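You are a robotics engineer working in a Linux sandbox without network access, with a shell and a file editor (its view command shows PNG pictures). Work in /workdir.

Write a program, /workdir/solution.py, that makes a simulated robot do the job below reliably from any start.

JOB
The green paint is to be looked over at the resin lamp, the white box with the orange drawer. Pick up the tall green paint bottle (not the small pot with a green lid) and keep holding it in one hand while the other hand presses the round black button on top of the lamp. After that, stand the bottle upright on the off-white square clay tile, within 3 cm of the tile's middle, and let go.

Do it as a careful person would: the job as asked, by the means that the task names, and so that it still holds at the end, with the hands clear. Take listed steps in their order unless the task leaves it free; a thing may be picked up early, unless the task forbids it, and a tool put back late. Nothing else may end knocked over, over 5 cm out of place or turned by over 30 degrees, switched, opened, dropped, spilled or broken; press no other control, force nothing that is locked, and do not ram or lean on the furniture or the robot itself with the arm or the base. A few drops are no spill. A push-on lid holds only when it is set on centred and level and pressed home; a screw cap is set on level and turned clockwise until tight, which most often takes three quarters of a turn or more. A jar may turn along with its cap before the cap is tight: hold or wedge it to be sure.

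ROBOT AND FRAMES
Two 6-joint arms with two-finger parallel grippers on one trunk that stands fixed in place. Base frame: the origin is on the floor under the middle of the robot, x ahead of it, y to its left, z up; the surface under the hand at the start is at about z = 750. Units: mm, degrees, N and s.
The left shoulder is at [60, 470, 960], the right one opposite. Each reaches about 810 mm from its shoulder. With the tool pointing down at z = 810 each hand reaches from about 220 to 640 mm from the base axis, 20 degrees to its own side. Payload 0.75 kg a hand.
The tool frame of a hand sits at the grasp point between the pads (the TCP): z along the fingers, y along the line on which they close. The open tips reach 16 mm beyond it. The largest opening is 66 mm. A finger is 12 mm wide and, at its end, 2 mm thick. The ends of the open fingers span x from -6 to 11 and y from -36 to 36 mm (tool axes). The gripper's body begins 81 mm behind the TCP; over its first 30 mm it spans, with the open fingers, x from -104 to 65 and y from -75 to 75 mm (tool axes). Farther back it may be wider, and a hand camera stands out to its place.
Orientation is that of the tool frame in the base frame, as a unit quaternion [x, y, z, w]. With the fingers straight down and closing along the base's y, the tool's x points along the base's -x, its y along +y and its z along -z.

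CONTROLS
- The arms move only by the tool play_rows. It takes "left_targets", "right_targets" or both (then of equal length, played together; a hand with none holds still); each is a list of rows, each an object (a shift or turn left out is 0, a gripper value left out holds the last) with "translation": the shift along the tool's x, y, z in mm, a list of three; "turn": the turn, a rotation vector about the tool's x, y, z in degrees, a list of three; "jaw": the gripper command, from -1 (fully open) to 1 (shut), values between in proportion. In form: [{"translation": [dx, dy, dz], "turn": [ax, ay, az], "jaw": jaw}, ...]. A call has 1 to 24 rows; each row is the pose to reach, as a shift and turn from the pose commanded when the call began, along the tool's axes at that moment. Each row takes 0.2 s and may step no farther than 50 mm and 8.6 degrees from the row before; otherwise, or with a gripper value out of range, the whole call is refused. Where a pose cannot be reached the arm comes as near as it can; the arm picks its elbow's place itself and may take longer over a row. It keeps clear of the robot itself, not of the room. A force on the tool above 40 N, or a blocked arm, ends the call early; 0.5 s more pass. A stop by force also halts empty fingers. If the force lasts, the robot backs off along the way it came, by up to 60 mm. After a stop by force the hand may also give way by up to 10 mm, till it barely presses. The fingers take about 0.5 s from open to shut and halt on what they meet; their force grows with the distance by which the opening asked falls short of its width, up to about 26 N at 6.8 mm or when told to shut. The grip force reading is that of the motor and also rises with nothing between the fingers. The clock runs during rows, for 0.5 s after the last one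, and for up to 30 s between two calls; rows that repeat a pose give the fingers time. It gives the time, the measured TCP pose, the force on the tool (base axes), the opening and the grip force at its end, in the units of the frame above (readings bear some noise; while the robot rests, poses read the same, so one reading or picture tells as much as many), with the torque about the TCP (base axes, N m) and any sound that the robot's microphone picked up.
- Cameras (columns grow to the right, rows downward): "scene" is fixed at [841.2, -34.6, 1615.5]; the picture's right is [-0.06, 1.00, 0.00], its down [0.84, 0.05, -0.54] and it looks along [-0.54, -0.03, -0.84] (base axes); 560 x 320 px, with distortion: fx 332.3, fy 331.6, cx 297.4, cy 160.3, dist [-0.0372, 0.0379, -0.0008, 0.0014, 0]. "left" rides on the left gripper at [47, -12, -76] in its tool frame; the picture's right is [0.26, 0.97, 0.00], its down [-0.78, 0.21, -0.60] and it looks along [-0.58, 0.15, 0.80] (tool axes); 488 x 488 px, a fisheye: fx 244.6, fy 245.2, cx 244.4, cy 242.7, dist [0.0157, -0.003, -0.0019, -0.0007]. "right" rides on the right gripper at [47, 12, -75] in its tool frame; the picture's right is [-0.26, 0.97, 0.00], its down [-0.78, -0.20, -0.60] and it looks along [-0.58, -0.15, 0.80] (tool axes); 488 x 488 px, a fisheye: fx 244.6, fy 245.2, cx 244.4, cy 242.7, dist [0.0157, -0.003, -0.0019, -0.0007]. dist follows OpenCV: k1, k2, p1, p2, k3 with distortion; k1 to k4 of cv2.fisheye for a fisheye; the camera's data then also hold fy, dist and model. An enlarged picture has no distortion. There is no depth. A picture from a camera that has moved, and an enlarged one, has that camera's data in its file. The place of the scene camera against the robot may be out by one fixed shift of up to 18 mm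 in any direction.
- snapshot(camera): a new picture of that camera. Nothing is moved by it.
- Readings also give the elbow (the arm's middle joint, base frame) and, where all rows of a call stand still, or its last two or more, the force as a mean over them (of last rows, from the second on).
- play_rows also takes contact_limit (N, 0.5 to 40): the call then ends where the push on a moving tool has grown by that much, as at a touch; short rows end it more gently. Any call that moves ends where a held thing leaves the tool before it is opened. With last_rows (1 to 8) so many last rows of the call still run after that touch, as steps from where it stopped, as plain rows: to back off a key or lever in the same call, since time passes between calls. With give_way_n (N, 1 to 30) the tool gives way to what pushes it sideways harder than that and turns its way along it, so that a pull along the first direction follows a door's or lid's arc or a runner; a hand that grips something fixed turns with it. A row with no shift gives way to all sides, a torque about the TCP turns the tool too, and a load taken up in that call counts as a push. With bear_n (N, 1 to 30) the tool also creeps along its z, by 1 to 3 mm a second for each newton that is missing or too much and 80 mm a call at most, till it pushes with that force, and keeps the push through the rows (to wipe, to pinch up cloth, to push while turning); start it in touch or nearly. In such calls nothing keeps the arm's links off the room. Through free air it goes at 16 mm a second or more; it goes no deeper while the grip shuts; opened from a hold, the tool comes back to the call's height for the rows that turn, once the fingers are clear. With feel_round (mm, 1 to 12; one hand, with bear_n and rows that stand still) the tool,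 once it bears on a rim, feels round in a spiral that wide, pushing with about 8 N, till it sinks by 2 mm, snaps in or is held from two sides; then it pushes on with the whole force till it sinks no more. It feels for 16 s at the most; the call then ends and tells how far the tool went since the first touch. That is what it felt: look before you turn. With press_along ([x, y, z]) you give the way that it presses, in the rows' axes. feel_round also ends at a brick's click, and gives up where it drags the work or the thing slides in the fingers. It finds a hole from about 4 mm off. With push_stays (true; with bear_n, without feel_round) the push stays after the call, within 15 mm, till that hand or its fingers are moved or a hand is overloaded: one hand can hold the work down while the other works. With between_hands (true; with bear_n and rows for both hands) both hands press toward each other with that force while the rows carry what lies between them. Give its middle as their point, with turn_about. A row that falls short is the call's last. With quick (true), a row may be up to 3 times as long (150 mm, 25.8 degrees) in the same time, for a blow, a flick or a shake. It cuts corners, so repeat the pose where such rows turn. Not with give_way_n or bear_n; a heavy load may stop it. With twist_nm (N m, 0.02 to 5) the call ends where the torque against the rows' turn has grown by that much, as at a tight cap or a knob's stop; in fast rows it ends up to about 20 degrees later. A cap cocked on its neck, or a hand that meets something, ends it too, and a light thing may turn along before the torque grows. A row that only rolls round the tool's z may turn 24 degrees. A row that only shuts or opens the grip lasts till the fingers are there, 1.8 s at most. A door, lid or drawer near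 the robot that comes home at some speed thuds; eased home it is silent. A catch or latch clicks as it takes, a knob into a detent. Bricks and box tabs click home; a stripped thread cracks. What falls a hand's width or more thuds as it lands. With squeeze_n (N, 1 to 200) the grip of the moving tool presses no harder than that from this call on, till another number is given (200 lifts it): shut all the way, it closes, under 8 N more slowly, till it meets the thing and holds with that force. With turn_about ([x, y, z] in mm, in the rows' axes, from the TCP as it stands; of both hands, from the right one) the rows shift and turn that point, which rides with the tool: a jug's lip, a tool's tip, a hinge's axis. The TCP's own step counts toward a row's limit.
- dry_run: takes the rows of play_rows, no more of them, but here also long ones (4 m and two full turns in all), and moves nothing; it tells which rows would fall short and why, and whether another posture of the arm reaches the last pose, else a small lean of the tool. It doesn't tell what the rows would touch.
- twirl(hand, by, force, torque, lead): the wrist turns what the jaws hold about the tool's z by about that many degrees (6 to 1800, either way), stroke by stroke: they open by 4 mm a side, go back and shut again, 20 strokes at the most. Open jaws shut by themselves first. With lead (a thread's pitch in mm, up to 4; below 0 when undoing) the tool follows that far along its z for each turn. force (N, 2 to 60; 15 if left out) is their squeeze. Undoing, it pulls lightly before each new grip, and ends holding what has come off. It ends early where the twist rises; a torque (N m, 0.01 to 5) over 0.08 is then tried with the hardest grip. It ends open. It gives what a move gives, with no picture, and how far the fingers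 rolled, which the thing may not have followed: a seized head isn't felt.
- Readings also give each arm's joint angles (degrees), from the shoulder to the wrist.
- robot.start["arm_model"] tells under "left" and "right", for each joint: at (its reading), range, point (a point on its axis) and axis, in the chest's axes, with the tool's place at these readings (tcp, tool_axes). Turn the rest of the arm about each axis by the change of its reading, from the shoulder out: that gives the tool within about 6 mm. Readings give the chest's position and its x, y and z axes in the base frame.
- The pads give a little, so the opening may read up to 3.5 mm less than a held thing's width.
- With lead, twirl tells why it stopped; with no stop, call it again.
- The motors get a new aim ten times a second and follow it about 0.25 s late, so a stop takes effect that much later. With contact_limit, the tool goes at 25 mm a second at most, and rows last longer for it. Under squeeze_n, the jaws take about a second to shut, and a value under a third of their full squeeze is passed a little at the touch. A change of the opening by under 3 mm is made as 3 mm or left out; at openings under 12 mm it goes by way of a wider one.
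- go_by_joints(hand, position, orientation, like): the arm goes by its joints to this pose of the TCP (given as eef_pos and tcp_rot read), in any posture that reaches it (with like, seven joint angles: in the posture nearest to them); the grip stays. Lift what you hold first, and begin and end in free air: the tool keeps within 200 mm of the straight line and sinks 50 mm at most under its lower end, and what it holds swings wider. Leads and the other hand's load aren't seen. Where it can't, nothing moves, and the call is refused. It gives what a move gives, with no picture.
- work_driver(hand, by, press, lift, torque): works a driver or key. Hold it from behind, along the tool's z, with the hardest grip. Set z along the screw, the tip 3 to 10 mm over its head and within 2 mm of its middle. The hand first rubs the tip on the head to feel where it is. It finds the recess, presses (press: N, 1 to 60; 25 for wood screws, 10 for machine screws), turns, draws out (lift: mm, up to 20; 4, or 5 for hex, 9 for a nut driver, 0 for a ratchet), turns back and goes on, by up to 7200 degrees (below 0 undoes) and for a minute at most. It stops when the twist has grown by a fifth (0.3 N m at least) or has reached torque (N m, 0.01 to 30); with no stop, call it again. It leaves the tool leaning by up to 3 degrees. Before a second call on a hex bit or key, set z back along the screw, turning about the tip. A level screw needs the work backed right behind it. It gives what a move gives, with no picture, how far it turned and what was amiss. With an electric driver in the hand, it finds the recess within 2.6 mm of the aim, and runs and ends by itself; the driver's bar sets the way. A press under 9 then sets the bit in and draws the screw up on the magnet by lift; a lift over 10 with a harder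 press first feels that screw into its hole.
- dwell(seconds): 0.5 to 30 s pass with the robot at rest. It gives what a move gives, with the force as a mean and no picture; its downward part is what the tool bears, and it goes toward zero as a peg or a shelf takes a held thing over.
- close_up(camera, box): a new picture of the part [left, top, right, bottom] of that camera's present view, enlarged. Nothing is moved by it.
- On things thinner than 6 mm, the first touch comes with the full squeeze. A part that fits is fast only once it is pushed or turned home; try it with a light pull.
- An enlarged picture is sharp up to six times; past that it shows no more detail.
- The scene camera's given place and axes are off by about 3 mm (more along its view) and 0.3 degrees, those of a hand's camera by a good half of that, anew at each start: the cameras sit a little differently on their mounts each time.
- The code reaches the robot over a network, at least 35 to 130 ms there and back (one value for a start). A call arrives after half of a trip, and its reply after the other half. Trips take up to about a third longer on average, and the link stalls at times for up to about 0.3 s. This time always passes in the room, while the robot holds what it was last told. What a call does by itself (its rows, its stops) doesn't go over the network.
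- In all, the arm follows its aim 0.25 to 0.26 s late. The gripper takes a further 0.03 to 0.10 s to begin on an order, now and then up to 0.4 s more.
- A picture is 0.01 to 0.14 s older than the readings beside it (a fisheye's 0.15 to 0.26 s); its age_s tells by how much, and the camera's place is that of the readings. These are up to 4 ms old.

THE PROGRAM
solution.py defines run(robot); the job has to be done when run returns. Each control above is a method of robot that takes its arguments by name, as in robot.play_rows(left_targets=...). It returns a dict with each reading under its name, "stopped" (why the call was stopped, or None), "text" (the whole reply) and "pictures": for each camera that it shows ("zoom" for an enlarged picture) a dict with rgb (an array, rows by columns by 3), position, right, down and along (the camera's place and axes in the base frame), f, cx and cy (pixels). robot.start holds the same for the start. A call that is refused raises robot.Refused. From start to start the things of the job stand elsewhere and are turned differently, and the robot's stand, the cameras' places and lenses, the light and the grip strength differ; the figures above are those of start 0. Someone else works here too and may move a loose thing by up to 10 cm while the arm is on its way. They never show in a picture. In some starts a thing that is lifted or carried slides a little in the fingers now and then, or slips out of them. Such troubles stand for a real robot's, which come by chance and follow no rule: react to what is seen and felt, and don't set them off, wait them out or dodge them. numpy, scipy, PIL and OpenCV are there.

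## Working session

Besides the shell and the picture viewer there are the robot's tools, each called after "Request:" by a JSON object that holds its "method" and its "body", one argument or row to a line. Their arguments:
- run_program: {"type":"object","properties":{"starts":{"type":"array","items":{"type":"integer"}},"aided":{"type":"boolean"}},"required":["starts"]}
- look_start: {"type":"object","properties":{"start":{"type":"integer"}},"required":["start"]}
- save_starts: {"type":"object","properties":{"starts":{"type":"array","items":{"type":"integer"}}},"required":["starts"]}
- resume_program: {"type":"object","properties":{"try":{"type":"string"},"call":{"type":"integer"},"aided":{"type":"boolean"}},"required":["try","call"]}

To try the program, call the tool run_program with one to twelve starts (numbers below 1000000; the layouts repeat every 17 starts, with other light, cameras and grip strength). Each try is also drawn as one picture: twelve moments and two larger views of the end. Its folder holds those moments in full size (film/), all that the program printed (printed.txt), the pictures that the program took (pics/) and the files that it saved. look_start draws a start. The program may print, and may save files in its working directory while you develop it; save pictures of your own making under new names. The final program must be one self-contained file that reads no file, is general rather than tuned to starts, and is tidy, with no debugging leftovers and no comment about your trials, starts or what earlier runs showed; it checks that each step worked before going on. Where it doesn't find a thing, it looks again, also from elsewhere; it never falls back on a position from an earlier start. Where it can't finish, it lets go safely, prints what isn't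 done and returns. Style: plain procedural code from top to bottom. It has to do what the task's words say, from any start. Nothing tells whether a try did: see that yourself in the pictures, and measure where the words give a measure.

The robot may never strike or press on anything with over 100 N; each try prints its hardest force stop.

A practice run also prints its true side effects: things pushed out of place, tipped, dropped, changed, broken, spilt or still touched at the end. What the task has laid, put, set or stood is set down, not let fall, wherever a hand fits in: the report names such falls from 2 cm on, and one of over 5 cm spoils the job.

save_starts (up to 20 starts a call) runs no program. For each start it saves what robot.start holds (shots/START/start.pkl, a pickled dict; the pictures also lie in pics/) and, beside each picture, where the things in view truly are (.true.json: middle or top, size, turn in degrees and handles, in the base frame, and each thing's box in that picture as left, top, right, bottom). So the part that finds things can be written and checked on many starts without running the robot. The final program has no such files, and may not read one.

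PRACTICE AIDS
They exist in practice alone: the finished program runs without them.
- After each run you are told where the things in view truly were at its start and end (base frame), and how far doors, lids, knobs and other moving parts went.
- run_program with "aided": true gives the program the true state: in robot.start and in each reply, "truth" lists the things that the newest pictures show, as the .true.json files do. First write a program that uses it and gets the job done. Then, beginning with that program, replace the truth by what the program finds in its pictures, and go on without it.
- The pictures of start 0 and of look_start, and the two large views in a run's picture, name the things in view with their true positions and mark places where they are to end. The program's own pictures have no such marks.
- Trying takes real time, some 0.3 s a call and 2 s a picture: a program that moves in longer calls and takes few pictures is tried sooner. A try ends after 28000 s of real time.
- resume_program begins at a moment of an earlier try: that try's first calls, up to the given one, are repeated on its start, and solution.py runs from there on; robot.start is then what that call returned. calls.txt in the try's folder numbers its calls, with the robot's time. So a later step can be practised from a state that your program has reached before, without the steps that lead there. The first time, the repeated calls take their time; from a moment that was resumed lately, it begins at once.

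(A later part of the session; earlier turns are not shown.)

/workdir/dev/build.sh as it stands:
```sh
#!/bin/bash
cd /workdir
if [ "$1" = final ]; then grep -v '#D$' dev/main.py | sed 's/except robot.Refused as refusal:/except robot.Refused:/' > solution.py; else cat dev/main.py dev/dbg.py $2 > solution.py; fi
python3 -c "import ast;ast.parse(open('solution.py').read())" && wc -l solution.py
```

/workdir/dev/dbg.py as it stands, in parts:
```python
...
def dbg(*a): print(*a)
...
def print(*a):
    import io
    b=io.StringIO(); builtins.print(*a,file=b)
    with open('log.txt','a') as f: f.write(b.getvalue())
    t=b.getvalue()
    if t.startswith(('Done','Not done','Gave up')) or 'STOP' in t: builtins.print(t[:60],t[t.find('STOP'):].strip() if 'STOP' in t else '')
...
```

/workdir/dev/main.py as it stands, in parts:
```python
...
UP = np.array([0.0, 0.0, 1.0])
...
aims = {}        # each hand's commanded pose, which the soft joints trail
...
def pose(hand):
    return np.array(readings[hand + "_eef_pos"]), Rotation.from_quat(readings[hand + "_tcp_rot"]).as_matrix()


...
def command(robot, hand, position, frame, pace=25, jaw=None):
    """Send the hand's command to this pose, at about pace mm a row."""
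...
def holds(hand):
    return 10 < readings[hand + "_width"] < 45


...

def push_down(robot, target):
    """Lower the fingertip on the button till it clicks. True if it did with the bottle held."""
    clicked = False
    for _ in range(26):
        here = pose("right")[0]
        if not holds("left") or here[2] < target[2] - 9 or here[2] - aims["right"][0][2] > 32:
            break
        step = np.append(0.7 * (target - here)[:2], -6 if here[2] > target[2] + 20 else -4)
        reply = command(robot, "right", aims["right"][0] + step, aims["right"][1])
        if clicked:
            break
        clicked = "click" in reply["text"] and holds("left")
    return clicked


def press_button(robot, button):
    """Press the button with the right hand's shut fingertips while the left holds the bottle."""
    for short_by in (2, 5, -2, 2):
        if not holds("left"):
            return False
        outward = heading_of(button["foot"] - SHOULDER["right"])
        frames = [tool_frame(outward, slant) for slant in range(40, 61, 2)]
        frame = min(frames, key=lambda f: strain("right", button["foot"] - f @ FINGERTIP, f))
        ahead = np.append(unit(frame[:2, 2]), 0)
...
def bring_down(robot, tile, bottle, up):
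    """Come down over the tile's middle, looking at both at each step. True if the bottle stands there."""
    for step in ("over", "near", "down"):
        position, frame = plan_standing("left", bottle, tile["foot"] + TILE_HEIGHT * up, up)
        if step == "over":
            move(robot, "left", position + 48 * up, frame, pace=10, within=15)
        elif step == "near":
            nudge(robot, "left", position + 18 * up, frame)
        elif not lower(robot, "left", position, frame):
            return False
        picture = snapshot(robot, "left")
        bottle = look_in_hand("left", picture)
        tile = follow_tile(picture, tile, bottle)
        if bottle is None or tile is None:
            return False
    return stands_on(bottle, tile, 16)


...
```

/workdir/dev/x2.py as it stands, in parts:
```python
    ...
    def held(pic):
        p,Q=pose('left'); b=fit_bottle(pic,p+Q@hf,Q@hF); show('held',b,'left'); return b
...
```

```bash
cd /workdir && python3 - <<'E'
s=open('dev/main.py').read()
a=s.index('def push_down'); b=s.index('def press_button')
s=s[:a]+'''def push_down(robot, target):
    """Lower the fingertip till the button clicks, then press it home. True if so, with the bottle held."""
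    for _ in range(26):
        here = pose("right")[0]
        position, frame = aims["right"]
        if not holds("left") or here[2] < target[2] - 9 or here[2] - position[2] > 32:
            return False
        position = position + np.append(0.7 * (target - here)[:2], -6 if here[2] > target[2] + 20 else -4)
        if "click" in command(robot, "right", position, frame)["text"]:
            dbg("click off target", pose("right")[0] - target)  #D
            command(robot, "right", aims["right"][0] - 15 * UP, frame, pace=4)
            return holds("left")
    return False


'''+s[b:]
open('dev/main.py','w').write(s)
E
dev/build.sh
```

```text
872 solution.py
```

Request:
{"method": "run_program", "body": {
  "starts": [108,112,113,114,115,116,117,118,119,120,121,122]
}}

```text
start 108: the program ran to its end; ended at 77 s after 64 calls; force stops 0; side effects: none; picture: runs/015_start108/film.png
truly, at the start (base frame, mm): acrylic paint bottle middle [361.0, -162.0, 799.0], turned -8.0 degrees; resin lamp button middle [635.0, -130.0, 843.0], slid to -0.0 (shut 0.0, open 2.0); dry clay tile middle [279.0, -69.0, 754.0], turned -128.0 degrees; lid middle [361.0, -162.0, 846.0], turned -8.0 degrees; clay roller crank middle [566.0, -443.0, 874.0], turned to 0.0 degrees (shut 0.0, open 360.0); clay disc middle [461.0, 71.0, 754.0], turned -90.0 degrees; rinsing cup middle [525.0, 22.0, 788.0], turned -90.0 degrees; back roller middle [594.0, -395.0, 855.0], turned to 0.0 degrees (shut 0.0, open 360.0); clay disc middle [460.0, 141.0, 754.0], turned -90.0 degrees; pink polymer clay slab middle [460.0, -220.0, 754.0], turned -84.0 degrees; yellow clay ball middle [566.0, 100.0, 763.0]; sponge middle [585.0, -215.0, 766.0]; resin lamp drawer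 middle [633.0, -80.0, 774.0], slid to 0.0 (shut 0.0, open 100.0); resin lamp middle [670.0, -80.0, 795.0], turned -90.0 degrees; green paint pot lid middle [649.0, 119.0, 779.0], turned -90.0 degrees; resin pot lid middle [672.0, 59.0, 779.0], turned -90.0 degrees
truly, at the end (base frame, mm): acrylic paint bottle middle [279.0, -73.0, 807.0], turned -21.0 degrees; resin lamp button middle [635.0, -130.0, 843.0], slid to -0.0 (shut 0.0, open 2.0); dry clay tile middle [279.0, -69.0, 754.0], turned -128.0 degrees; lid middle [279.0, -73.0, 854.0], turned -21.0 degrees; clay disc middle [461.0, 71.0, 754.0], turned -90.0 degrees; clay disc middle [460.0, 141.0, 754.0], turned -90.0 degrees; rinsing cup middle [525.0, 22.0, 788.0], turned -90.0 degrees; clay roller crank middle [566.0, -443.0, 874.0], turned to 0.0 degrees (shut 0.0, open 360.0); yellow clay ball middle [566.0, 100.0, 763.0]; pink polymer clay slab middle [460.0, -220.0, 754.0], turned -84.0 degrees; resin lamp drawer middle [633.0, -80.0, 774.0], slid to 0.0 (shut 0.0, open 100.0); green paint pot lid middle [649.0, 119.0, 779.0], turned -90.0 degrees; green paint pot middle [649.0, 119.0, 765.0], turned -90.0 degrees; resin pot lid middle [672.0, 59.0, 779.0], turned -90.0 degrees; sponge middle [585.0, -215.0, 766.0]; resin lamp middle [670.0, -80.0, 795.0], turned -90.0 degrees
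truly, parts that move: resin lamp button slides from 0 (shut) to 2 (open) mm: -0 at the start, -0 to 1.5 on the way, -0 at the end; clay roller crank turns from 0 (shut) to 360 (open) degrees: 0 at the start, 0 to 0 on the way, 0 at the end; back roller turns from 0 (shut) to 360 (open) degrees: 0 at the start, 0 to 0 on the way, 0 at the end; resin lamp drawer slides from 0 (shut) to 100 (open) mm: 0 at the start, 0 to 0 on the way, 0 at the end
Done.

start 112: the program ran to its end; ended at 76 s after 63 calls; force stops 0; side effects: none; picture: runs/015_start112/film.png
truly, at the start (base frame, mm): acrylic paint bottle middle [328.0, -152.0, 799.0], turned 150.0 degrees; resin lamp button middle [685.0, -130.0, 843.0], slid to -0.0 (shut 0.0, open 2.0); dry clay tile middle [350.0, -9.0, 754.0], turned -177.0 degrees; lid middle [328.0, -152.0, 846.0], turned 150.0 degrees; clay disc middle [511.0, 71.0, 754.0], turned -90.0 degrees; rinsing cup middle [575.0, 22.0, 788.0], turned -90.0 degrees; clay disc middle [510.0, 141.0, 754.0], turned -90.0 degrees; clay roller crank middle [616.0, -443.0, 874.0], turned to 0.0 degrees (shut 0.0, open 360.0); yellow clay ball middle [616.0, 100.0, 763.0]; pink polymer clay slab middle [510.0, -220.0, 754.0], turned -84.0 degrees; resin lamp drawer middle [683.0, -80.0, 774.0], slid to 0.0 (shut 0.0, open 100.0); green paint pot lid middle [699.0, 119.0, 779.0], turned -90.0 degrees; green paint pot middle [699.0, 119.0, 765.0], turned -90.0 degrees; resin pot lid middle [722.0, 59.0, 779.0], turned -90.0 degrees; resin lamp middle [720.0, -80.0, 795.0], turned -90.0 degrees; sponge middle [635.0, -215.0, 766.0]
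truly, at the end (base frame, mm): acrylic paint bottle middle [354.0, -14.0, 807.0], turned 159.0 degrees; resin lamp button middle [685.0, -130.0, 843.0], slid to -0.0 (shut 0.0, open 2.0); dry clay tile middle [350.0, -9.0, 754.0], turned -177.0 degrees; lid middle [355.0, -14.0, 854.0], turned 159.0 degrees; clay disc middle [511.0, 71.0, 754.0], turned -90.0 degrees; clay disc middle [510.0, 141.0, 754.0], turned -90.0 degrees; rinsing cup middle [575.0, 22.0, 788.0], turned -90.0 degrees; yellow clay ball middle [616.0, 100.0, 763.0]; clay roller crank middle [616.0, -443.0, 874.0], turned to 0.0 degrees (shut 0.0, open 360.0); pink polymer clay slab middle [510.0, -220.0, 754.0], turned -84.0 degrees; green paint pot lid middle [699.0, 119.0, 779.0], turned -90.0 degrees; green paint pot middle [699.0, 119.0, 765.0], turned -90.0 degrees; resin lamp drawer middle [683.0, -80.0, 774.0], slid to 0.0 (shut 0.0, open 100.0); resin pot lid middle [722.0, 59.0, 779.0], turned -90.0 degrees; red paint pot lid middle [688.0, 242.0, 779.0], turned -90.0 degrees; resin pot middle [722.0, 59.0, 765.0], turned -90.0 degrees
truly, parts that move: resin lamp button slides from 0 (shut) to 2 (open) mm: -0 at the start, -0 to 1.5 on the way, -0 at the end; clay roller crank turns from 0 (shut) to 360 (open) degrees: 0 at the start, 0 to 0 on the way, 0 at the end; resin lamp drawer slides from 0 (shut) to 100 (open) mm: 0 at the start, 0 to 0 on the way, 0 at the end; back roller turns from 0 (shut) to 360 (open) degrees: 0 at the start, 0 to 0 on the way, 0 at the end
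Done.

start 113: the program ran to its end; ended at 79 s after 65 calls; force stops 0; side effects: none; picture: runs/015_start113/film.png
truly, at the start (base frame, mm): acrylic paint bottle middle [316.0, -67.0, 799.0], turned 45.0 degrees; resin lamp button middle [685.0, -180.0, 843.0], slid to -0.0 (shut 0.0, open 2.0); dry clay tile middle [369.0, 47.0, 754.0], turned -50.0 degrees; lid middle [316.0, -67.0, 846.0], turned 45.0 degrees; pink polymer clay slab middle [510.0, -270.0, 754.0], turned -84.0 degrees; clay roller crank middle [616.0, -493.0, 874.0], turned to 0.0 degrees (shut 0.0, open 360.0); back roller middle [644.0, -445.0, 855.0], turned to 0.0 degrees (shut 0.0, open 360.0); sponge middle [635.0, -265.0, 766.0]; clay disc middle [510.0, 91.0, 754.0], turned -90.0 degrees; clay disc middle [511.0, 21.0, 754.0], turned -90.0 degrees; rinsing cup middle [575.0, -28.0, 788.0], turned -90.0 degrees; resin lamp drawer middle [683.0, -130.0, 774.0], slid to 0.0 (shut 0.0, open 100.0)
truly, at the end (base frame, mm): acrylic paint bottle middle [370.0, 41.0, 807.0], turned 55.0 degrees; resin lamp button middle [685.0, -180.0, 843.0], slid to -0.0 (shut 0.0, open 2.0); dry clay tile middle [369.0, 47.0, 754.0], turned -50.0 degrees; lid middle [369.0, 41.0, 854.0], turned 55.0 degrees; clay disc middle [510.0, 91.0, 754.0], turned -90.0 degrees; clay disc middle [511.0, 21.0, 754.0], turned -90.0 degrees; rinsing cup middle [575.0, -28.0, 788.0], turned -90.0 degrees; yellow clay ball middle [616.0, 50.0, 763.0]; clay roller crank middle [616.0, -493.0, 874.0], turned to 0.0 degrees (shut 0.0, open 360.0); back roller middle [644.0, -445.0, 855.0], turned to 0.0 degrees (shut 0.0, open 360.0); ribbed modelling tool middle [562.0, 374.0, 754.0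], turned -160.0 degrees; red paint pot lid middle [688.0, 192.0, 779.0], turned -90.0 degrees; red paint pot middle [688.0, 192.0, 765.0], turned -90.0 degrees; green paint pot lid middle [699.0, 69.0, 779.0], turned -90.0 degrees; pink polymer clay slab middle [510.0, -270.0, 754.0], turned -84.0 degrees; green paint pot middle [699.0, 69.0, 765.0], turned -90.0 degrees
truly, parts that move: resin lamp button slides from 0 (shut) to 2 (open) mm: -0 at the start, -0 to 1.5 on the way, -0 at the end; clay roller crank turns from 0 (shut) to 360 (open) degrees: 0 at the start, 0 to 0 on the way, 0 at the end; back roller turns from 0 (shut) to 360 (open) degrees: 0 at the start, 0 to 0 on the way, 0 at the end; resin lamp drawer slides from 0 (shut) to 100 (open) mm: 0 at the start, 0 to 0 on the way, 0 at the end
Done.

start 114: the program ran to its end; ended at 81 s after 65 calls; force stops 0; side effects: none; picture: runs/015_start114/film.png
truly, at the start (base frame, mm): acrylic paint bottle middle [314.0, -155.0, 799.0], turned 43.0 degrees; resin lamp button middle [685.0, -130.0, 843.0], slid to -0.0 (shut 0.0, open 2.0); dry clay tile middle [310.0, -26.0, 754.0], turned 18.0 degrees; lid middle [314.0, -155.0, 846.0], turned 43.0 degrees; clay disc middle [511.0, 71.0, 754.0], turned -90.0 degrees; clay disc middle [510.0, 141.0, 754.0], turned -90.0 degrees; rinsing cup middle [575.0, 22.0, 788.0], turned -90.0 degrees; yellow clay ball middle [616.0, 100.0, 763.0]; clay roller crank middle [616.0, -443.0, 874.0], turned to 0.0 degrees (shut 0.0, open 360.0); pink polymer clay slab middle [510.0, -220.0, 754.0], turned -84.0 degrees; back roller middle [644.0, -395.0, 855.0], turned to 0.0 degrees (shut 0.0, open 360.0); green paint pot lid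 middle [699.0, 119.0, 779.0], turned -90.0 degrees; green paint pot middle [699.0, 119.0, 765.0], turned -90.0 degrees; resin lamp drawer middle [683.0, -80.0, 774.0], slid to 0.0 (shut 0.0, open 100.0); resin pot lid middle [722.0, 59.0, 779.0], turned -90.0 degrees; red paint pot lid middle [688.0, 242.0, 779.0], turned -90.0 degrees
truly, at the end (base frame, mm): acrylic paint bottle middle [308.0, -32.0, 807.0], turned 43.0 degrees; resin lamp button middle [685.0, -130.0, 843.0], slid to -0.0 (shut 0.0, open 2.0); dry clay tile middle [310.0, -26.0, 754.0], turned 18.0 degrees; lid middle [307.0, -32.0, 854.0], turned 43.0 degrees; clay disc middle [511.0, 71.0, 754.0], turned -90.0 degrees; clay disc middle [510.0, 141.0, 754.0], turned -90.0 degrees; rinsing cup middle [575.0, 22.0, 788.0], turned -90.0 degrees; clay roller crank middle [616.0, -443.0, 874.0], turned to 0.0 degrees (shut 0.0, open 360.0); yellow clay ball middle [616.0, 100.0, 763.0]; back roller middle [644.0, -395.0, 855.0], turned to 0.0 degrees (shut 0.0, open 360.0); pink polymer clay slab middle [510.0, -220.0, 754.0], turned -84.0 degrees; green paint pot lid middle [699.0, 119.0, 779.0], turned -90.0 degrees; resin lamp drawer middle [683.0, -80.0, 774.0], slid to 0.0 (shut 0.0, open 100.0); green paint pot middle [699.0, 119.0, 765.0], turned -90.0 degrees; resin pot lid middle [722.0, 59.0, 779.0], turned -90.0 degrees; resin pot middle [722.0, 59.0, 765.0], turned -90.0 degrees
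truly, parts that move: resin lamp button slides from 0 (shut) to 2 (open) mm: -0 at the start, -0 to 1.5 on the way, -0 at the end; clay roller crank turns from 0 (shut) to 360 (open) degrees: 0 at the start, 0 to 0 on the way, 0 at the end; back roller turns from 0 (shut) to 360 (open) degrees: 0 at the start, 0 to 0 on the way, 0 at the end; resin lamp drawer slides from 0 (shut) to 100 (open) mm: 0 at the start, 0 to 0 on the way, 0 at the end
Done.

start 115: the program ran to its end; ended at 78 s after 63 calls; force stops 0; side effects: none; picture: runs/015_start115/film.png
truly, at the start (base frame, mm): acrylic paint bottle middle [351.0, -139.0, 799.0], turned -93.0 degrees; resin lamp button middle [685.0, -130.0, 843.0], slid to -0.0 (shut 0.0, open 2.0); dry clay tile middle [241.0, 25.0, 754.0], turned -22.0 degrees; lid middle [351.0, -139.0, 846.0], turned -93.0 degrees; clay roller crank middle [616.0, -443.0, 874.0], turned to 0.0 degrees (shut 0.0, open 360.0); clay disc middle [511.0, 71.0, 754.0], turned -90.0 degrees; back roller middle [644.0, -395.0, 855.0], turned to 0.0 degrees (shut 0.0, open 360.0); clay disc middle [510.0, 141.0, 754.0], turned -90.0 degrees; pink polymer clay slab middle [510.0, -220.0, 754.0], turned -84.0 degrees; rinsing cup middle [575.0, 22.0, 788.0], turned -90.0 degrees; yellow clay ball middle [616.0, 100.0, 763.0]; sponge middle [635.0, -215.0, 766.0]; green paint pot lid middle [699.0, 119.0, 779.0], turned -90.0 degrees; resin lamp drawer middle [683.0, -80.0, 774.0], slid to 0.0 (shut 0.0, open 100.0); green paint pot middle [699.0, 119.0, 765.0], turned -90.0 degrees; resin pot lid middle [722.0, 59.0, 779.0], turned -90.0 degrees
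truly, at the end (base frame, mm): acrylic paint bottle middle [241.0, 20.0, 807.0], turned -135.0 degrees; resin lamp button middle [685.0, -130.0, 843.0], slid to -0.0 (shut 0.0, open 2.0); dry clay tile middle [241.0, 25.0, 754.0], turned -22.0 degrees; lid middle [241.0, 19.0, 854.0], turned -135.0 degrees; clay disc middle [511.0, 71.0, 754.0], turned -90.0 degrees; clay disc middle [510.0, 141.0, 754.0], turned -90.0 degrees; clay roller crank middle [616.0, -443.0, 874.0], turned to 0.0 degrees (shut 0.0, open 360.0); rinsing cup middle [575.0, 22.0, 788.0], turned -90.0 degrees; yellow clay ball middle [616.0, 100.0, 763.0]; pink polymer clay slab middle [510.0, -220.0, 754.0], turned -84.0 degrees; green paint pot lid middle [699.0, 119.0, 779.0], turned -90.0 degrees
truly, parts that move: resin lamp button slides from 0 (shut) to 2 (open) mm: -0 at the start, -0 to 1.5 on the way, -0 at the end; clay roller crank turns from 0 (shut) to 360 (open) degrees: 0 at the start, 0 to 0 on the way, 0 at the end; back roller turns from 0 (shut) to 360 (open) degrees: 0 at the start, 0 to 0 on the way, 0 at the end; resin lamp drawer slides from 0 (shut) to 100 (open) mm: 0 at the start, 0 to 0 on the way, 0 at the end
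Done.

start 116: the program ran to its end; ended at 84 s after 66 calls; force stops 0; side effects: none; picture: runs/015_start116/film.png
truly, at the start (base frame, mm): acrylic paint bottle middle [354.0, -176.0, 799.0], turned -165.0 degrees; resin lamp button middle [685.0, -130.0, 843.0], slid to -0.0 (shut 0.0, open 2.0); dry clay tile middle [344.0, 32.0, 754.0], turned 144.0 degrees; lid middle [354.0, -176.0, 846.0], turned -165.0 degrees; pink polymer clay slab middle [510.0, -220.0, 754.0], turned -84.0 degrees; clay roller crank middle [616.0, -443.0, 874.0], turned to 0.0 degrees (shut 0.0, open 360.0); back roller middle [644.0, -395.0, 855.0], turned to 0.0 degrees (shut 0.0, open 360.0); sponge middle [635.0, -215.0, 766.0]; clay disc middle [511.0, 71.0, 754.0], turned -90.0 degrees; clay disc middle [510.0, 141.0, 754.0], turned -90.0 degrees; rinsing cup middle [575.0, 22.0, 788.0], turned -90.0 degrees; resin lamp drawer middle [683.0, -80.0, 774.0], slid to 0.0 (shut 0.0, open 100.0); resin lamp middle [720.0, -80.0, 795.0], turned -90.0 degrees; yellow clay ball middle [616.0, 100.0, 763.0]
truly, at the end (base frame, mm): acrylic paint bottle middle [347.0, 28.0, 807.0], turned -174.0 degrees; resin lamp button middle [685.0, -130.0, 843.0], slid to -0.0 (shut 0.0, open 2.0); dry clay tile middle [344.0, 32.0, 754.0], turned 144.0 degrees; lid middle [348.0, 28.0, 854.0], turned -174.0 degrees; clay disc middle [510.0, 141.0, 754.0], turned -90.0 degrees; clay disc middle [511.0, 71.0, 754.0], turned -90.0 degrees; rinsing cup middle [575.0, 22.0, 788.0], turned -90.0 degrees; clay roller crank middle [616.0, -443.0, 874.0], turned to 0.0 degrees (shut 0.0, open 360.0); yellow clay ball middle [616.0, 100.0, 763.0]; back roller middle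 [644.0, -395.0, 855.0], turned to 0.0 degrees (shut 0.0, open 360.0); green paint pot lid middle [699.0, 119.0, 779.0], turned -90.0 degrees; red paint pot lid middle [688.0, 242.0, 779.0], turned -90.0 degrees; green paint pot middle [699.0, 119.0, 765.0], turned -90.0 degrees; pink polymer clay slab middle [510.0, -220.0, 754.0], turned -84.0 degrees; red paint pot middle [688.0, 242.0, 765.0], turned -90.0 degrees; ribbed modelling tool middle [562.0, 424.0, 754.0], turned -160.0 degrees
truly, parts that move: resin lamp button slides from 0 (shut) to 2 (open) mm: -0 at the start, -0 to 1.5 on the way, -0 at the end; clay roller crank turns from 0 (shut) to 360 (open) degrees: 0 at the start, 0 to 0 on the way, 0 at the end; back roller turns from 0 (shut) to 360 (open) degrees: 0 at the start, 0 to 0 on the way, 0 at the end; resin lamp drawer slides from 0 (shut) to 100 (open) mm: 0 at the start, 0 to 0 on the way, 0 at the end
Done.

start 117: the program ran to its end; ended at 89 s after 72 calls; force stops 0; side effects: none; picture: runs/015_start117/film.png
truly, at the start (base frame, mm): acrylic paint bottle middle [340.0, -193.0, 799.0], turned -14.0 degrees; resin lamp button middle [685.0, -180.0, 843.0], slid to -0.0 (shut 0.0, open 2.0); dry clay tile middle [239.0, -75.0, 754.0], turned 126.0 degrees; lid middle [340.0, -193.0, 846.0], turned -14.0 degrees; clay roller crank middle [616.0, -493.0, 874.0], turned to 0.0 degrees (shut 0.0, open 360.0); back roller middle [644.0, -445.0, 855.0], turned to 0.0 degrees (shut 0.0, open 360.0); clay disc middle [511.0, 20.0, 754.0], turned -90.0 degrees; pink polymer clay slab middle [510.0, -270.0, 754.0], turned -84.0 degrees; clay disc middle [510.0, 90.0, 754.0], turned -90.0 degrees; rinsing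 cup middle [575.0, -28.0, 788.0], turned -90.0 degrees; sponge middle [635.0, -265.0, 766.0]; yellow clay ball middle [616.0, 50.0, 763.0]
truly, at the end (base frame, mm): acrylic paint bottle middle [234.0, -87.0, 807.0], turned -52.0 degrees; resin lamp button middle [685.0, -180.0, 843.0], slid to -0.0 (shut 0.0, open 2.0); dry clay tile middle [239.0, -75.0, 754.0], turned 126.0 degrees; lid middle [235.0, -87.0, 854.0], turned -52.0 degrees; clay disc middle [511.0, 20.0, 754.0], turned -90.0 degrees; clay disc middle [510.0, 90.0, 754.0], turned -90.0 degrees; rinsing cup middle [575.0, -28.0, 788.0], turned -90.0 degrees; clay roller crank middle [616.0, -493.0, 874.0], turned to 0.0 degrees (shut 0.0, open 360.0); back roller middle [644.0, -445.0, 855.0], turned to 0.0 degrees (shut 0.0, open 360.0); yellow clay ball middle [616.0, 50.0, 763.0]; pink polymer clay slab middle [510.0, -270.0, 754.0], turned -84.0 degrees
truly, parts that move: resin lamp button slides from 0 (shut) to 2 (open) mm: -0 at the start, -0 to 1.5 on the way, -0 at the end; clay roller crank turns from 0 (shut) to 360 (open) degrees: 0 at the start, 0 to 0 on the way, 0 at the end; back roller turns from 0 (shut) to 360 (open) degrees: 0 at the start, 0 to 0 on the way, 0 at the end; resin lamp drawer slides from 0 (shut) to 100 (open) mm: 0 at the start, 0 to 0 on the way, 0 at the end
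Done.

start 118: the program ran to its end; ended at 87 s after 65 calls; force stops 0; side effects: none; picture: runs/015_start118/film.png
truly, at the start (base frame, mm): acrylic paint bottle middle [347.0, -117.0, 799.0], turned 148.0 degrees; resin lamp button middle [685.0, -130.0, 843.0], slid to -0.0 (shut 0.0, open 2.0); dry clay tile middle [420.0, 81.0, 754.0], turned -66.0 degrees; lid middle [347.0, -117.0, 846.0], turned 148.0 degrees; clay disc middle [511.0, 70.0, 754.0], turned -90.0 degrees; clay disc middle [510.0, 140.0, 754.0], turned -90.0 degrees; rinsing cup middle [575.0, 22.0, 788.0], turned -90.0 degrees; pink polymer clay slab middle [510.0, -220.0, 754.0], turned -84.0 degrees; yellow clay ball middle [616.0, 100.0, 763.0]
truly, at the end (base frame, mm): acrylic paint bottle middle [423.0, 76.0, 807.0], turned 159.0 degrees; resin lamp button middle [685.0, -130.0, 843.0], slid to -0.0 (shut 0.0, open 2.0); dry clay tile middle [420.0, 81.0, 754.0], turned -66.0 degrees; lid middle [422.0, 75.0, 854.0], turned 159.0 degrees; clay disc middle [510.0, 140.0, 754.0], turned -90.0 degrees; clay disc middle [511.0, 70.0, 754.0], turned -90.0 degrees; rinsing cup middle [575.0, 22.0, 788.0], turned -90.0 degrees; yellow clay ball middle [616.0, 100.0, 763.0]; clay roller crank middle [616.0, -443.0, 874.0], turned to 0.0 degrees (shut 0.0, open 360.0); red paint pot lid middle [688.0, 242.0, 779.0], turned -90.0 degrees; green paint pot lid middle [699.0, 119.0, 779.0], turned -90.0 degrees; red paint pot middle [688.0, 242.0, 765.0], turned -90.0 degrees; green paint pot middle [699.0, 119.0, 765.0], turned -90.0 degrees; ribbed modelling tool middle [562.0, 423.0, 754.0], turned -160.0 degrees; blue paint pot lid middle [728.0, 188.0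, 779.0], turned -90.0 degrees; resin pot lid middle [722.0, 59.0, 779.0], turned -90.0 degrees
truly, parts that move: resin lamp button slides from 0 (shut) to 2 (open) mm: -0 at the start, -0 to 1.5 on the way, -0 at the end; clay roller crank turns from 0 (shut) to 360 (open) degrees: 0 at the start, 0 to 0 on the way, 0 at the end; resin lamp drawer slides from 0 (shut) to 100 (open) mm: 0 at the start, 0 to 0 on the way, 0 at the end
Done.

start 119: the program ran to its end; ended at 84 s after 64 calls; force stops 0; side effects: none; picture: runs/015_start119/film.png
truly, at the start (base frame, mm): acrylic paint bottle middle [287.0, -163.0, 799.0], turned -135.0 degrees; resin lamp button middle [685.0, -130.0, 843.0], slid to -0.0 (shut 0.0, open 2.0); dry clay tile middle [395.0, 61.0, 754.0], turned -158.0 degrees; lid middle [287.0, -163.0, 846.0], turned -135.0 degrees; clay disc middle [511.0, 70.0, 754.0], turned -90.0 degrees; clay disc middle [510.0, 140.0, 754.0], turned -90.0 degrees; rinsing cup middle [575.0, 22.0, 788.0], turned -90.0 degrees; yellow clay ball middle [616.0, 100.0, 763.0]; pink polymer clay slab middle [510.0, -220.0, 754.0], turned -84.0 degrees; green paint pot lid middle [699.0, 119.0, 779.0], turned -90.0 degrees; green paint pot middle [699.0, 119.0, 765.0], turned -90.0 degrees; red paint pot lid middle [688.0, 242.0, 779.0], turned -90.0 degrees; resin pot lid middle [722.0, 59.0, 779.0], turned -90.0 degrees; resin lamp drawer middle [683.0, -80.0, 774.0], slid to 0.0 (shut 0.0, open 100.0); red paint pot middle [688.0, 242.0, 765.0], turned -90.0 degrees; resin pot middle [722.0, 59.0, 765.0], turned -90.0 degrees
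truly, at the end (base frame, mm): acrylic paint bottle middle [399.0, 57.0, 807.0], turned -115.0 degrees; resin lamp button middle [685.0, -130.0, 843.0], slid to -0.0 (shut 0.0, open 2.0); dry clay tile middle [395.0, 61.0, 754.0], turned -158.0 degrees; lid middle [399.0, 57.0, 854.0], turned -115.0 degrees; clay disc middle [510.0, 140.0, 754.0], turned -90.0 degrees; clay disc middle [511.0, 70.0, 754.0], turned -90.0 degrees; rinsing cup middle [575.0, 22.0, 788.0], turned -90.0 degrees; yellow clay ball middle [616.0, 100.0, 763.0]; clay roller crank middle [616.0, -443.0, 874.0], turned to 0.0 degrees (shut 0.0, open 360.0); back roller middle [644.0, -395.0, 855.0], turned to 0.0 degrees (shut 0.0, open 360.0); green paint pot lid middle [699.0, 119.0, 779.0], turned -90.0 degrees; red paint pot lid middle [688.0, 242.0, 779.0], turned -90.0 degrees; green paint pot middle [699.0, 119.0, 765.0], turned -90.0 degrees; red paint pot middle [688.0, 242.0, 765.0], turned -90.0 degrees; ribbed modelling tool middle [562.0, 423.0, 754.0], turned -160.0 degrees; blue paint pot lid middle [728.0, 188.0, 779.0], turned -90.0 degrees
truly, parts that move: resin lamp button slides from 0 (shut) to 2 (open) mm: -0 at the start, -0 to 1.5 on the way, -0 at the end; resin lamp drawer slides from 0 (shut) to 100 (open) mm: 0 at the start, 0 to 0 on the way, 0 at the end; clay roller crank turns from 0 (shut) to 360 (open) degrees: 0 at the start, 0 to 0 on the way, 0 at the end; back roller turns from 0 (shut) to 360 (open) degrees: 0 at the start, 0 to 0 on the way, 0 at the end
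Done.

start 120: the program ran to its end; ended at 84 s after 66 calls; force stops 0; side effects: none; picture: runs/015_start120/film.png
truly, at the start (base frame, mm): acrylic paint bottle middle [287.0, -180.0, 799.0], turned 161.0 degrees; resin lamp button middle [685.0, -180.0, 843.0], slid to -0.0 (shut 0.0, open 2.0); dry clay tile middle [405.0, 31.0, 754.0], turned 52.0 degrees; lid middle [287.0, -180.0, 846.0], turned 161.0 degrees; clay disc middle [511.0, 20.0, 754.0], turned -90.0 degrees; clay disc middle [510.0, 90.0, 754.0], turned -90.0 degrees; rinsing cup middle [575.0, -28.0, 788.0], turned -90.0 degrees; pink polymer clay slab middle [510.0, -270.0, 754.0], turned -84.0 degrees; yellow clay ball middle [616.0, 50.0, 763.0]; clay roller crank middle [616.0, -493.0, 874.0], turned to 0.0 degrees (shut 0.0, open 360.0); back roller middle [644.0, -445.0, 855.0], turned to 0.0 degrees (shut 0.0, open 360.0)
truly, at the end (base frame, mm): acrylic paint bottle middle [408.0, 25.0, 807.0], turned 177.0 degrees; resin lamp button middle [685.0, -180.0, 843.0], slid to -0.0 (shut 0.0, open 2.0); dry clay tile middle [405.0, 31.0, 754.0], turned 53.0 degrees; lid middle [408.0, 25.0, 854.0], turned 177.0 degrees; clay disc middle [510.0, 90.0, 754.0], turned -90.0 degrees; clay disc middle [511.0, 20.0, 754.0], turned -90.0 degrees; rinsing cup middle [575.0, -28.0, 788.0], turned -90.0 degrees; yellow clay ball middle [616.0, 50.0, 763.0]; clay roller crank middle [616.0, -493.0, 874.0], turned to 0.0 degrees (shut 0.0, open 360.0); red paint pot lid middle [688.0, 192.0, 779.0], turned -90.0 degrees; green paint pot lid middle [699.0, 69.0, 779.0], turned -90.0 degrees; back roller middle [644.0, -445.0, 855.0], turned to 0.0 degrees (shut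 0.0, open 360.0); ribbed modelling tool middle [562.0, 373.0, 754.0], turned -160.0 degrees; red paint pot middle [688.0, 192.0, 765.0], turned -90.0 degrees; green paint pot middle [699.0, 69.0, 765.0], turned -90.0 degrees; blue paint pot lid middle [728.0, 138.0, 779.0], turned -90.0 degrees
truly, parts that move: resin lamp button slides from 0 (shut) to 2 (open) mm: -0 at the start, -0 to 1.5 on the way, -0 at the end; clay roller crank turns from 0 (shut) to 360 (open) degrees: 0 at the start, 0 to 0 on the way, 0 at the end; back roller turns from 0 (shut) to 360 (open) degrees: 0 at the start, 0 to 0 on the way, 0 at the end; resin lamp drawer slides from 0 (shut) to 100 (open) mm: 0 at the start, 0 to 0 on the way, 0 at the end; banding wheel plate turns from 0 (shut) to 360 (open) degrees: -0 at the start, -0 to -0 on the way, -0 at the end
Done.

start 121: the program ran to its end; ended at 82 s after 71 calls; force stops 0; side effects: none; picture: runs/015_start121/film.png
truly, at the start (base frame, mm): acrylic paint bottle middle [267.0, -155.0, 799.0], turned -82.0 degrees; resin lamp button middle [685.0, -180.0, 843.0], slid to -0.0 (shut 0.0, open 2.0); dry clay tile middle [236.0, -72.0, 754.0], turned 167.0 degrees; lid middle [267.0, -155.0, 846.0], turned -82.0 degrees; clay roller crank middle [616.0, -493.0, 874.0], turned to 0.0 degrees (shut 0.0, open 360.0); back roller middle [644.0, -445.0, 855.0], turned to 0.0 degrees (shut 0.0, open 360.0); clay disc middle [511.0, 20.0, 754.0], turned -90.0 degrees; pink polymer clay slab middle [510.0, -270.0, 754.0], turned -84.0 degrees; clay disc middle [510.0, 90.0, 754.0], turned -90.0 degrees; rinsing cup middle [575.0, -28.0, 788.0], turned -90.0 degrees; sponge middle [635.0, -265.0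, 766.0]; yellow clay ball middle [616.0, 50.0, 763.0]
truly, at the end (base frame, mm): acrylic paint bottle middle [237.0, -78.0, 807.0], turned -100.0 degrees; resin lamp button middle [685.0, -180.0, 843.0], slid to -0.0 (shut 0.0, open 2.0); dry clay tile middle [236.0, -72.0, 754.0], turned 167.0 degrees; lid middle [238.0, -78.0, 854.0], turned -100.0 degrees; clay disc middle [511.0, 20.0, 754.0], turned -90.0 degrees; clay disc middle [510.0, 90.0, 754.0], turned -90.0 degrees; rinsing cup middle [575.0, -28.0, 788.0], turned -90.0 degrees; clay roller crank middle [616.0, -493.0, 874.0], turned to 0.0 degrees (shut 0.0, open 360.0); back roller middle [644.0, -445.0, 855.0], turned to 0.0 degrees (shut 0.0, open 360.0); yellow clay ball middle [616.0, 50.0, 763.0]; pink polymer clay slab middle [510.0, -270.0, 754.0], turned -84.0 degrees
truly, parts that move: resin lamp button slides from 0 (shut) to 2 (open) mm: -0 at the start, -0 to 1.5 on the way, -0 at the end; clay roller crank turns from 0 (shut) to 360 (open) degrees: 0 at the start, 0 to 0 on the way, 0 at the end; back roller turns from 0 (shut) to 360 (open) degrees: 0 at the start, 0 to 0 on the way, 0 at the end; resin lamp drawer slides from 0 (shut) to 100 (open) mm: 0 at the start, 0 to 0 on the way, 0 at the end
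Done.

start 122: the program ran to its end; ended at 82 s after 66 calls; force stops 0; side effects: none; picture: runs/015_start122/film.png
truly, at the start (base frame, mm): acrylic paint bottle middle [376.0, -130.0, 799.0], turned 0.0 degrees; resin lamp button middle [685.0, -130.0, 843.0], slid to -0.0 (shut 0.0, open 2.0); dry clay tile middle [394.0, 61.0, 754.0], turned -36.0 degrees; lid middle [376.0, -130.0, 846.0], turned 0.0 degrees; clay disc middle [511.0, 71.0, 754.0], turned -90.0 degrees; clay disc middle [510.0, 141.0, 754.0], turned -90.0 degrees; rinsing cup middle [575.0, 22.0, 788.0], turned -90.0 degrees; yellow clay ball middle [616.0, 100.0, 763.0]; pink polymer clay slab middle [510.0, -220.0, 754.0], turned -84.0 degrees; green paint pot lid middle [699.0, 119.0, 779.0], turned -90.0 degrees; green paint pot middle [699.0, 119.0, 765.0], turned -90.0 degrees; red paint pot lid middle [688.0, 242.0, 779.0], turned -90.0 degrees; resin pot lid middle [722.0, 59.0, 779.0], turned -90.0 degrees; resin lamp drawer middle [683.0, -80.0, 774.0], slid to 0.0 (shut 0.0, open 100.0); red paint pot middle [688.0, 242.0, 765.0], turned -90.0 degrees; resin pot middle [722.0, 59.0, 765.0], turned -90.0 degrees
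truly, at the end (base frame, mm): acrylic paint bottle middle [398.0, 57.0, 807.0], turned 9.0 degrees; resin lamp button middle [685.0, -130.0, 843.0], slid to -0.0 (shut 0.0, open 2.0); dry clay tile middle [394.0, 61.0, 754.0], turned -36.0 degrees; lid middle [398.0, 57.0, 854.0], turned 9.0 degrees; clay disc middle [510.0, 141.0, 754.0], turned -90.0 degrees; clay disc middle [511.0, 71.0, 754.0], turned -90.0 degrees; rinsing cup middle [575.0, 22.0, 788.0], turned -90.0 degrees; yellow clay ball middle [616.0, 100.0, 763.0]; clay roller crank middle [616.0, -443.0, 874.0], turned to 0.0 degrees (shut 0.0, open 360.0); back roller middle [644.0, -395.0, 855.0], turned to 0.0 degrees (shut 0.0, open 360.0); green paint pot lid middle [699.0, 119.0, 779.0], turned -90.0 degrees; red paint pot lid middle [688.0, 242.0, 779.0], turned -90.0 degrees; green paint pot middle [699.0, 119.0, 765.0], turned -90.0 degrees; red paint pot middle [688.0, 242.0, 765.0], turned -90.0 degrees; ribbed modelling tool middle [562.0, 424.0, 754.0], turned -160.0 degrees; blue paint pot lid middle [728.0, 188.0, 779.0], turned -90.0 degrees
truly, parts that move: resin lamp button slides from 0 (shut) to 2 (open) mm: -0 at the start, -0 to 1.5 on the way, -0 at the end; resin lamp drawer slides from 0 (shut) to 100 (open) mm: 0 at the start, 0 to 0 on the way, 0 at the end; clay roller crank turns from 0 (shut) to 360 (open) degrees: 0 at the start, 0 to 0 on the way, 0 at the end; back roller turns from 0 (shut) to 360 (open) degrees: 0 at the start, 0 to 0 on the way, 0 at the end
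Done.
```

```bash
cd /workdir; for d in runs/015*; do echo "$d $(grep 'click off' $d/log.txt | cut -c17-) | $(grep stands_on $d/log.txt | sed 's/stands_on//' | tr '\n' ' ') | lower $(grep -c '>lower' $d/log.txt) search $(grep -c 'search>' $d/log.txt) tileNone $(grep -c 'tile None' $d/log.txt) heldmin $(grep ' held \[' $d/log.txt | sed 's/.*\] \([0-9.]*\) [0-9.]* tool.*/\1/' | sort | head -1)" | sed 's/  */ /g'; done
```

```text
runs/015_start108 [2.5 0.6 2.5] | [-0.9 0.4 9.1] 4.6 [-6. -2.9 7.8] 2.2 | lower 7 search 0 tileNone 0 heldmin 0.87
runs/015_start112 [2.5 0.2 2.7] | [ 2.6 -1.7 9.8] 4.8 [ 0.3 -2.4 11.9] 2.9 | lower 7 search 0 tileNone 0 heldmin 0.83
runs/015_start113 [-0.4 0.2 1.2] | [-1.4 -2.3 9.5] 4.2 [-1.6 -2.6 9.8] 1.6 | lower 8 search 0 tileNone 0 heldmin 0.82
runs/015_start114 [-0.4 1.2 -2.2] | [3.4 2.5 8.9] 4.6 [-3. -3.2 9.8] 1.4 | lower 7 search 0 tileNone 0 heldmin 0.84
runs/015_start115 [1. 0.5 3.5] | [ 1.1 -1. 10.3] 4.3 [ 0. -2.4 12. ] 1.2 | lower 8 search 0 tileNone 0 heldmin 0.8
runs/015_start116 [1. 0.4 1.1] | [-2.6 -0.6 8.5] 3.2 [ 1. -2. 9.9] 2.3 | lower 8 search 0 tileNone 0 heldmin 0.85
runs/015_start117 [-0.1 1. 0.4] | [-9.3 -4.8 9.8] 1.6 [-12.1 -6.8 7.6] 2.7 | lower 11 search 0 tileNone 0 heldmin 0.87
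runs/015_start118 [-0.3 -0.3 0.1] | [-2.4 -0.7 9.7] 4.2 [ 1.2 -2.3 10.4] 2.9 | lower 8 search 0 tileNone 0 heldmin 0.84
runs/015_start119 [-0.4 -0.5 0.9] | [-1.2 1.7 10.3] 3.5 [ 1.3 0.5 12.5] 2.8 | lower 7 search 0 tileNone 0 heldmin 0.84
runs/015_start120 [ 0.2 -0.2 -0.5] | [ 0. -3.5 9.8] 2.4 [ 0.7 -1.1 12.3] 3.4 | lower 8 search 0 tileNone 0 heldmin 0.83
runs/015_start121 [-0.3 -0.5 0.6] | [-2.7 1.5 9.5] 2.0 [ 4.1 2. 13.9] 1.4 | lower 11 search 0 tileNone 0 heldmin 0.89
runs/015_start122 [ 1.1 -0.2 -2.4] | [-3.2 -2.1 9.3] 4.8 [ 0.8 3.2 11.8] 4.7 | lower 8 search 0 tileNone 0 heldmin 0.85
```

```bash
cd /workdir && cat > dev/x_moved.py <<'E'

_look = look
_seen = {}
def look(robot, camera, spot, refit, least):
    thing = _look(robot, camera, spot, refit, least)
    if thing is None or camera != "scene":
        return thing
    n = _seen[spot.__name__] = _seen.get(spot.__name__, 0) + 1
    if n <= (2 if spot is spot_tile else 1):
        rng = np.random.default_rng(int(abs(robot.start["left_eef_pos"][0] * 10)) + len(spot.__name__))
        for _ in range(50):
            a = rng.uniform(0, 2 * np.pi)
            foot = thing["foot"] + 100 * np.array([np.cos(a), np.sin(a), 0])
            if 240 < foot[0] < (700 if spot is spot_button else 430) and foot[1] > -200:
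                break
        print("STALE", spot.__name__, thing["foot"], "->", foot)
        thing = {**thing, "foot": foot}
    return thing
E
dev/build.sh dbg dev/x_moved.py
```

```text
890 solution.py
```

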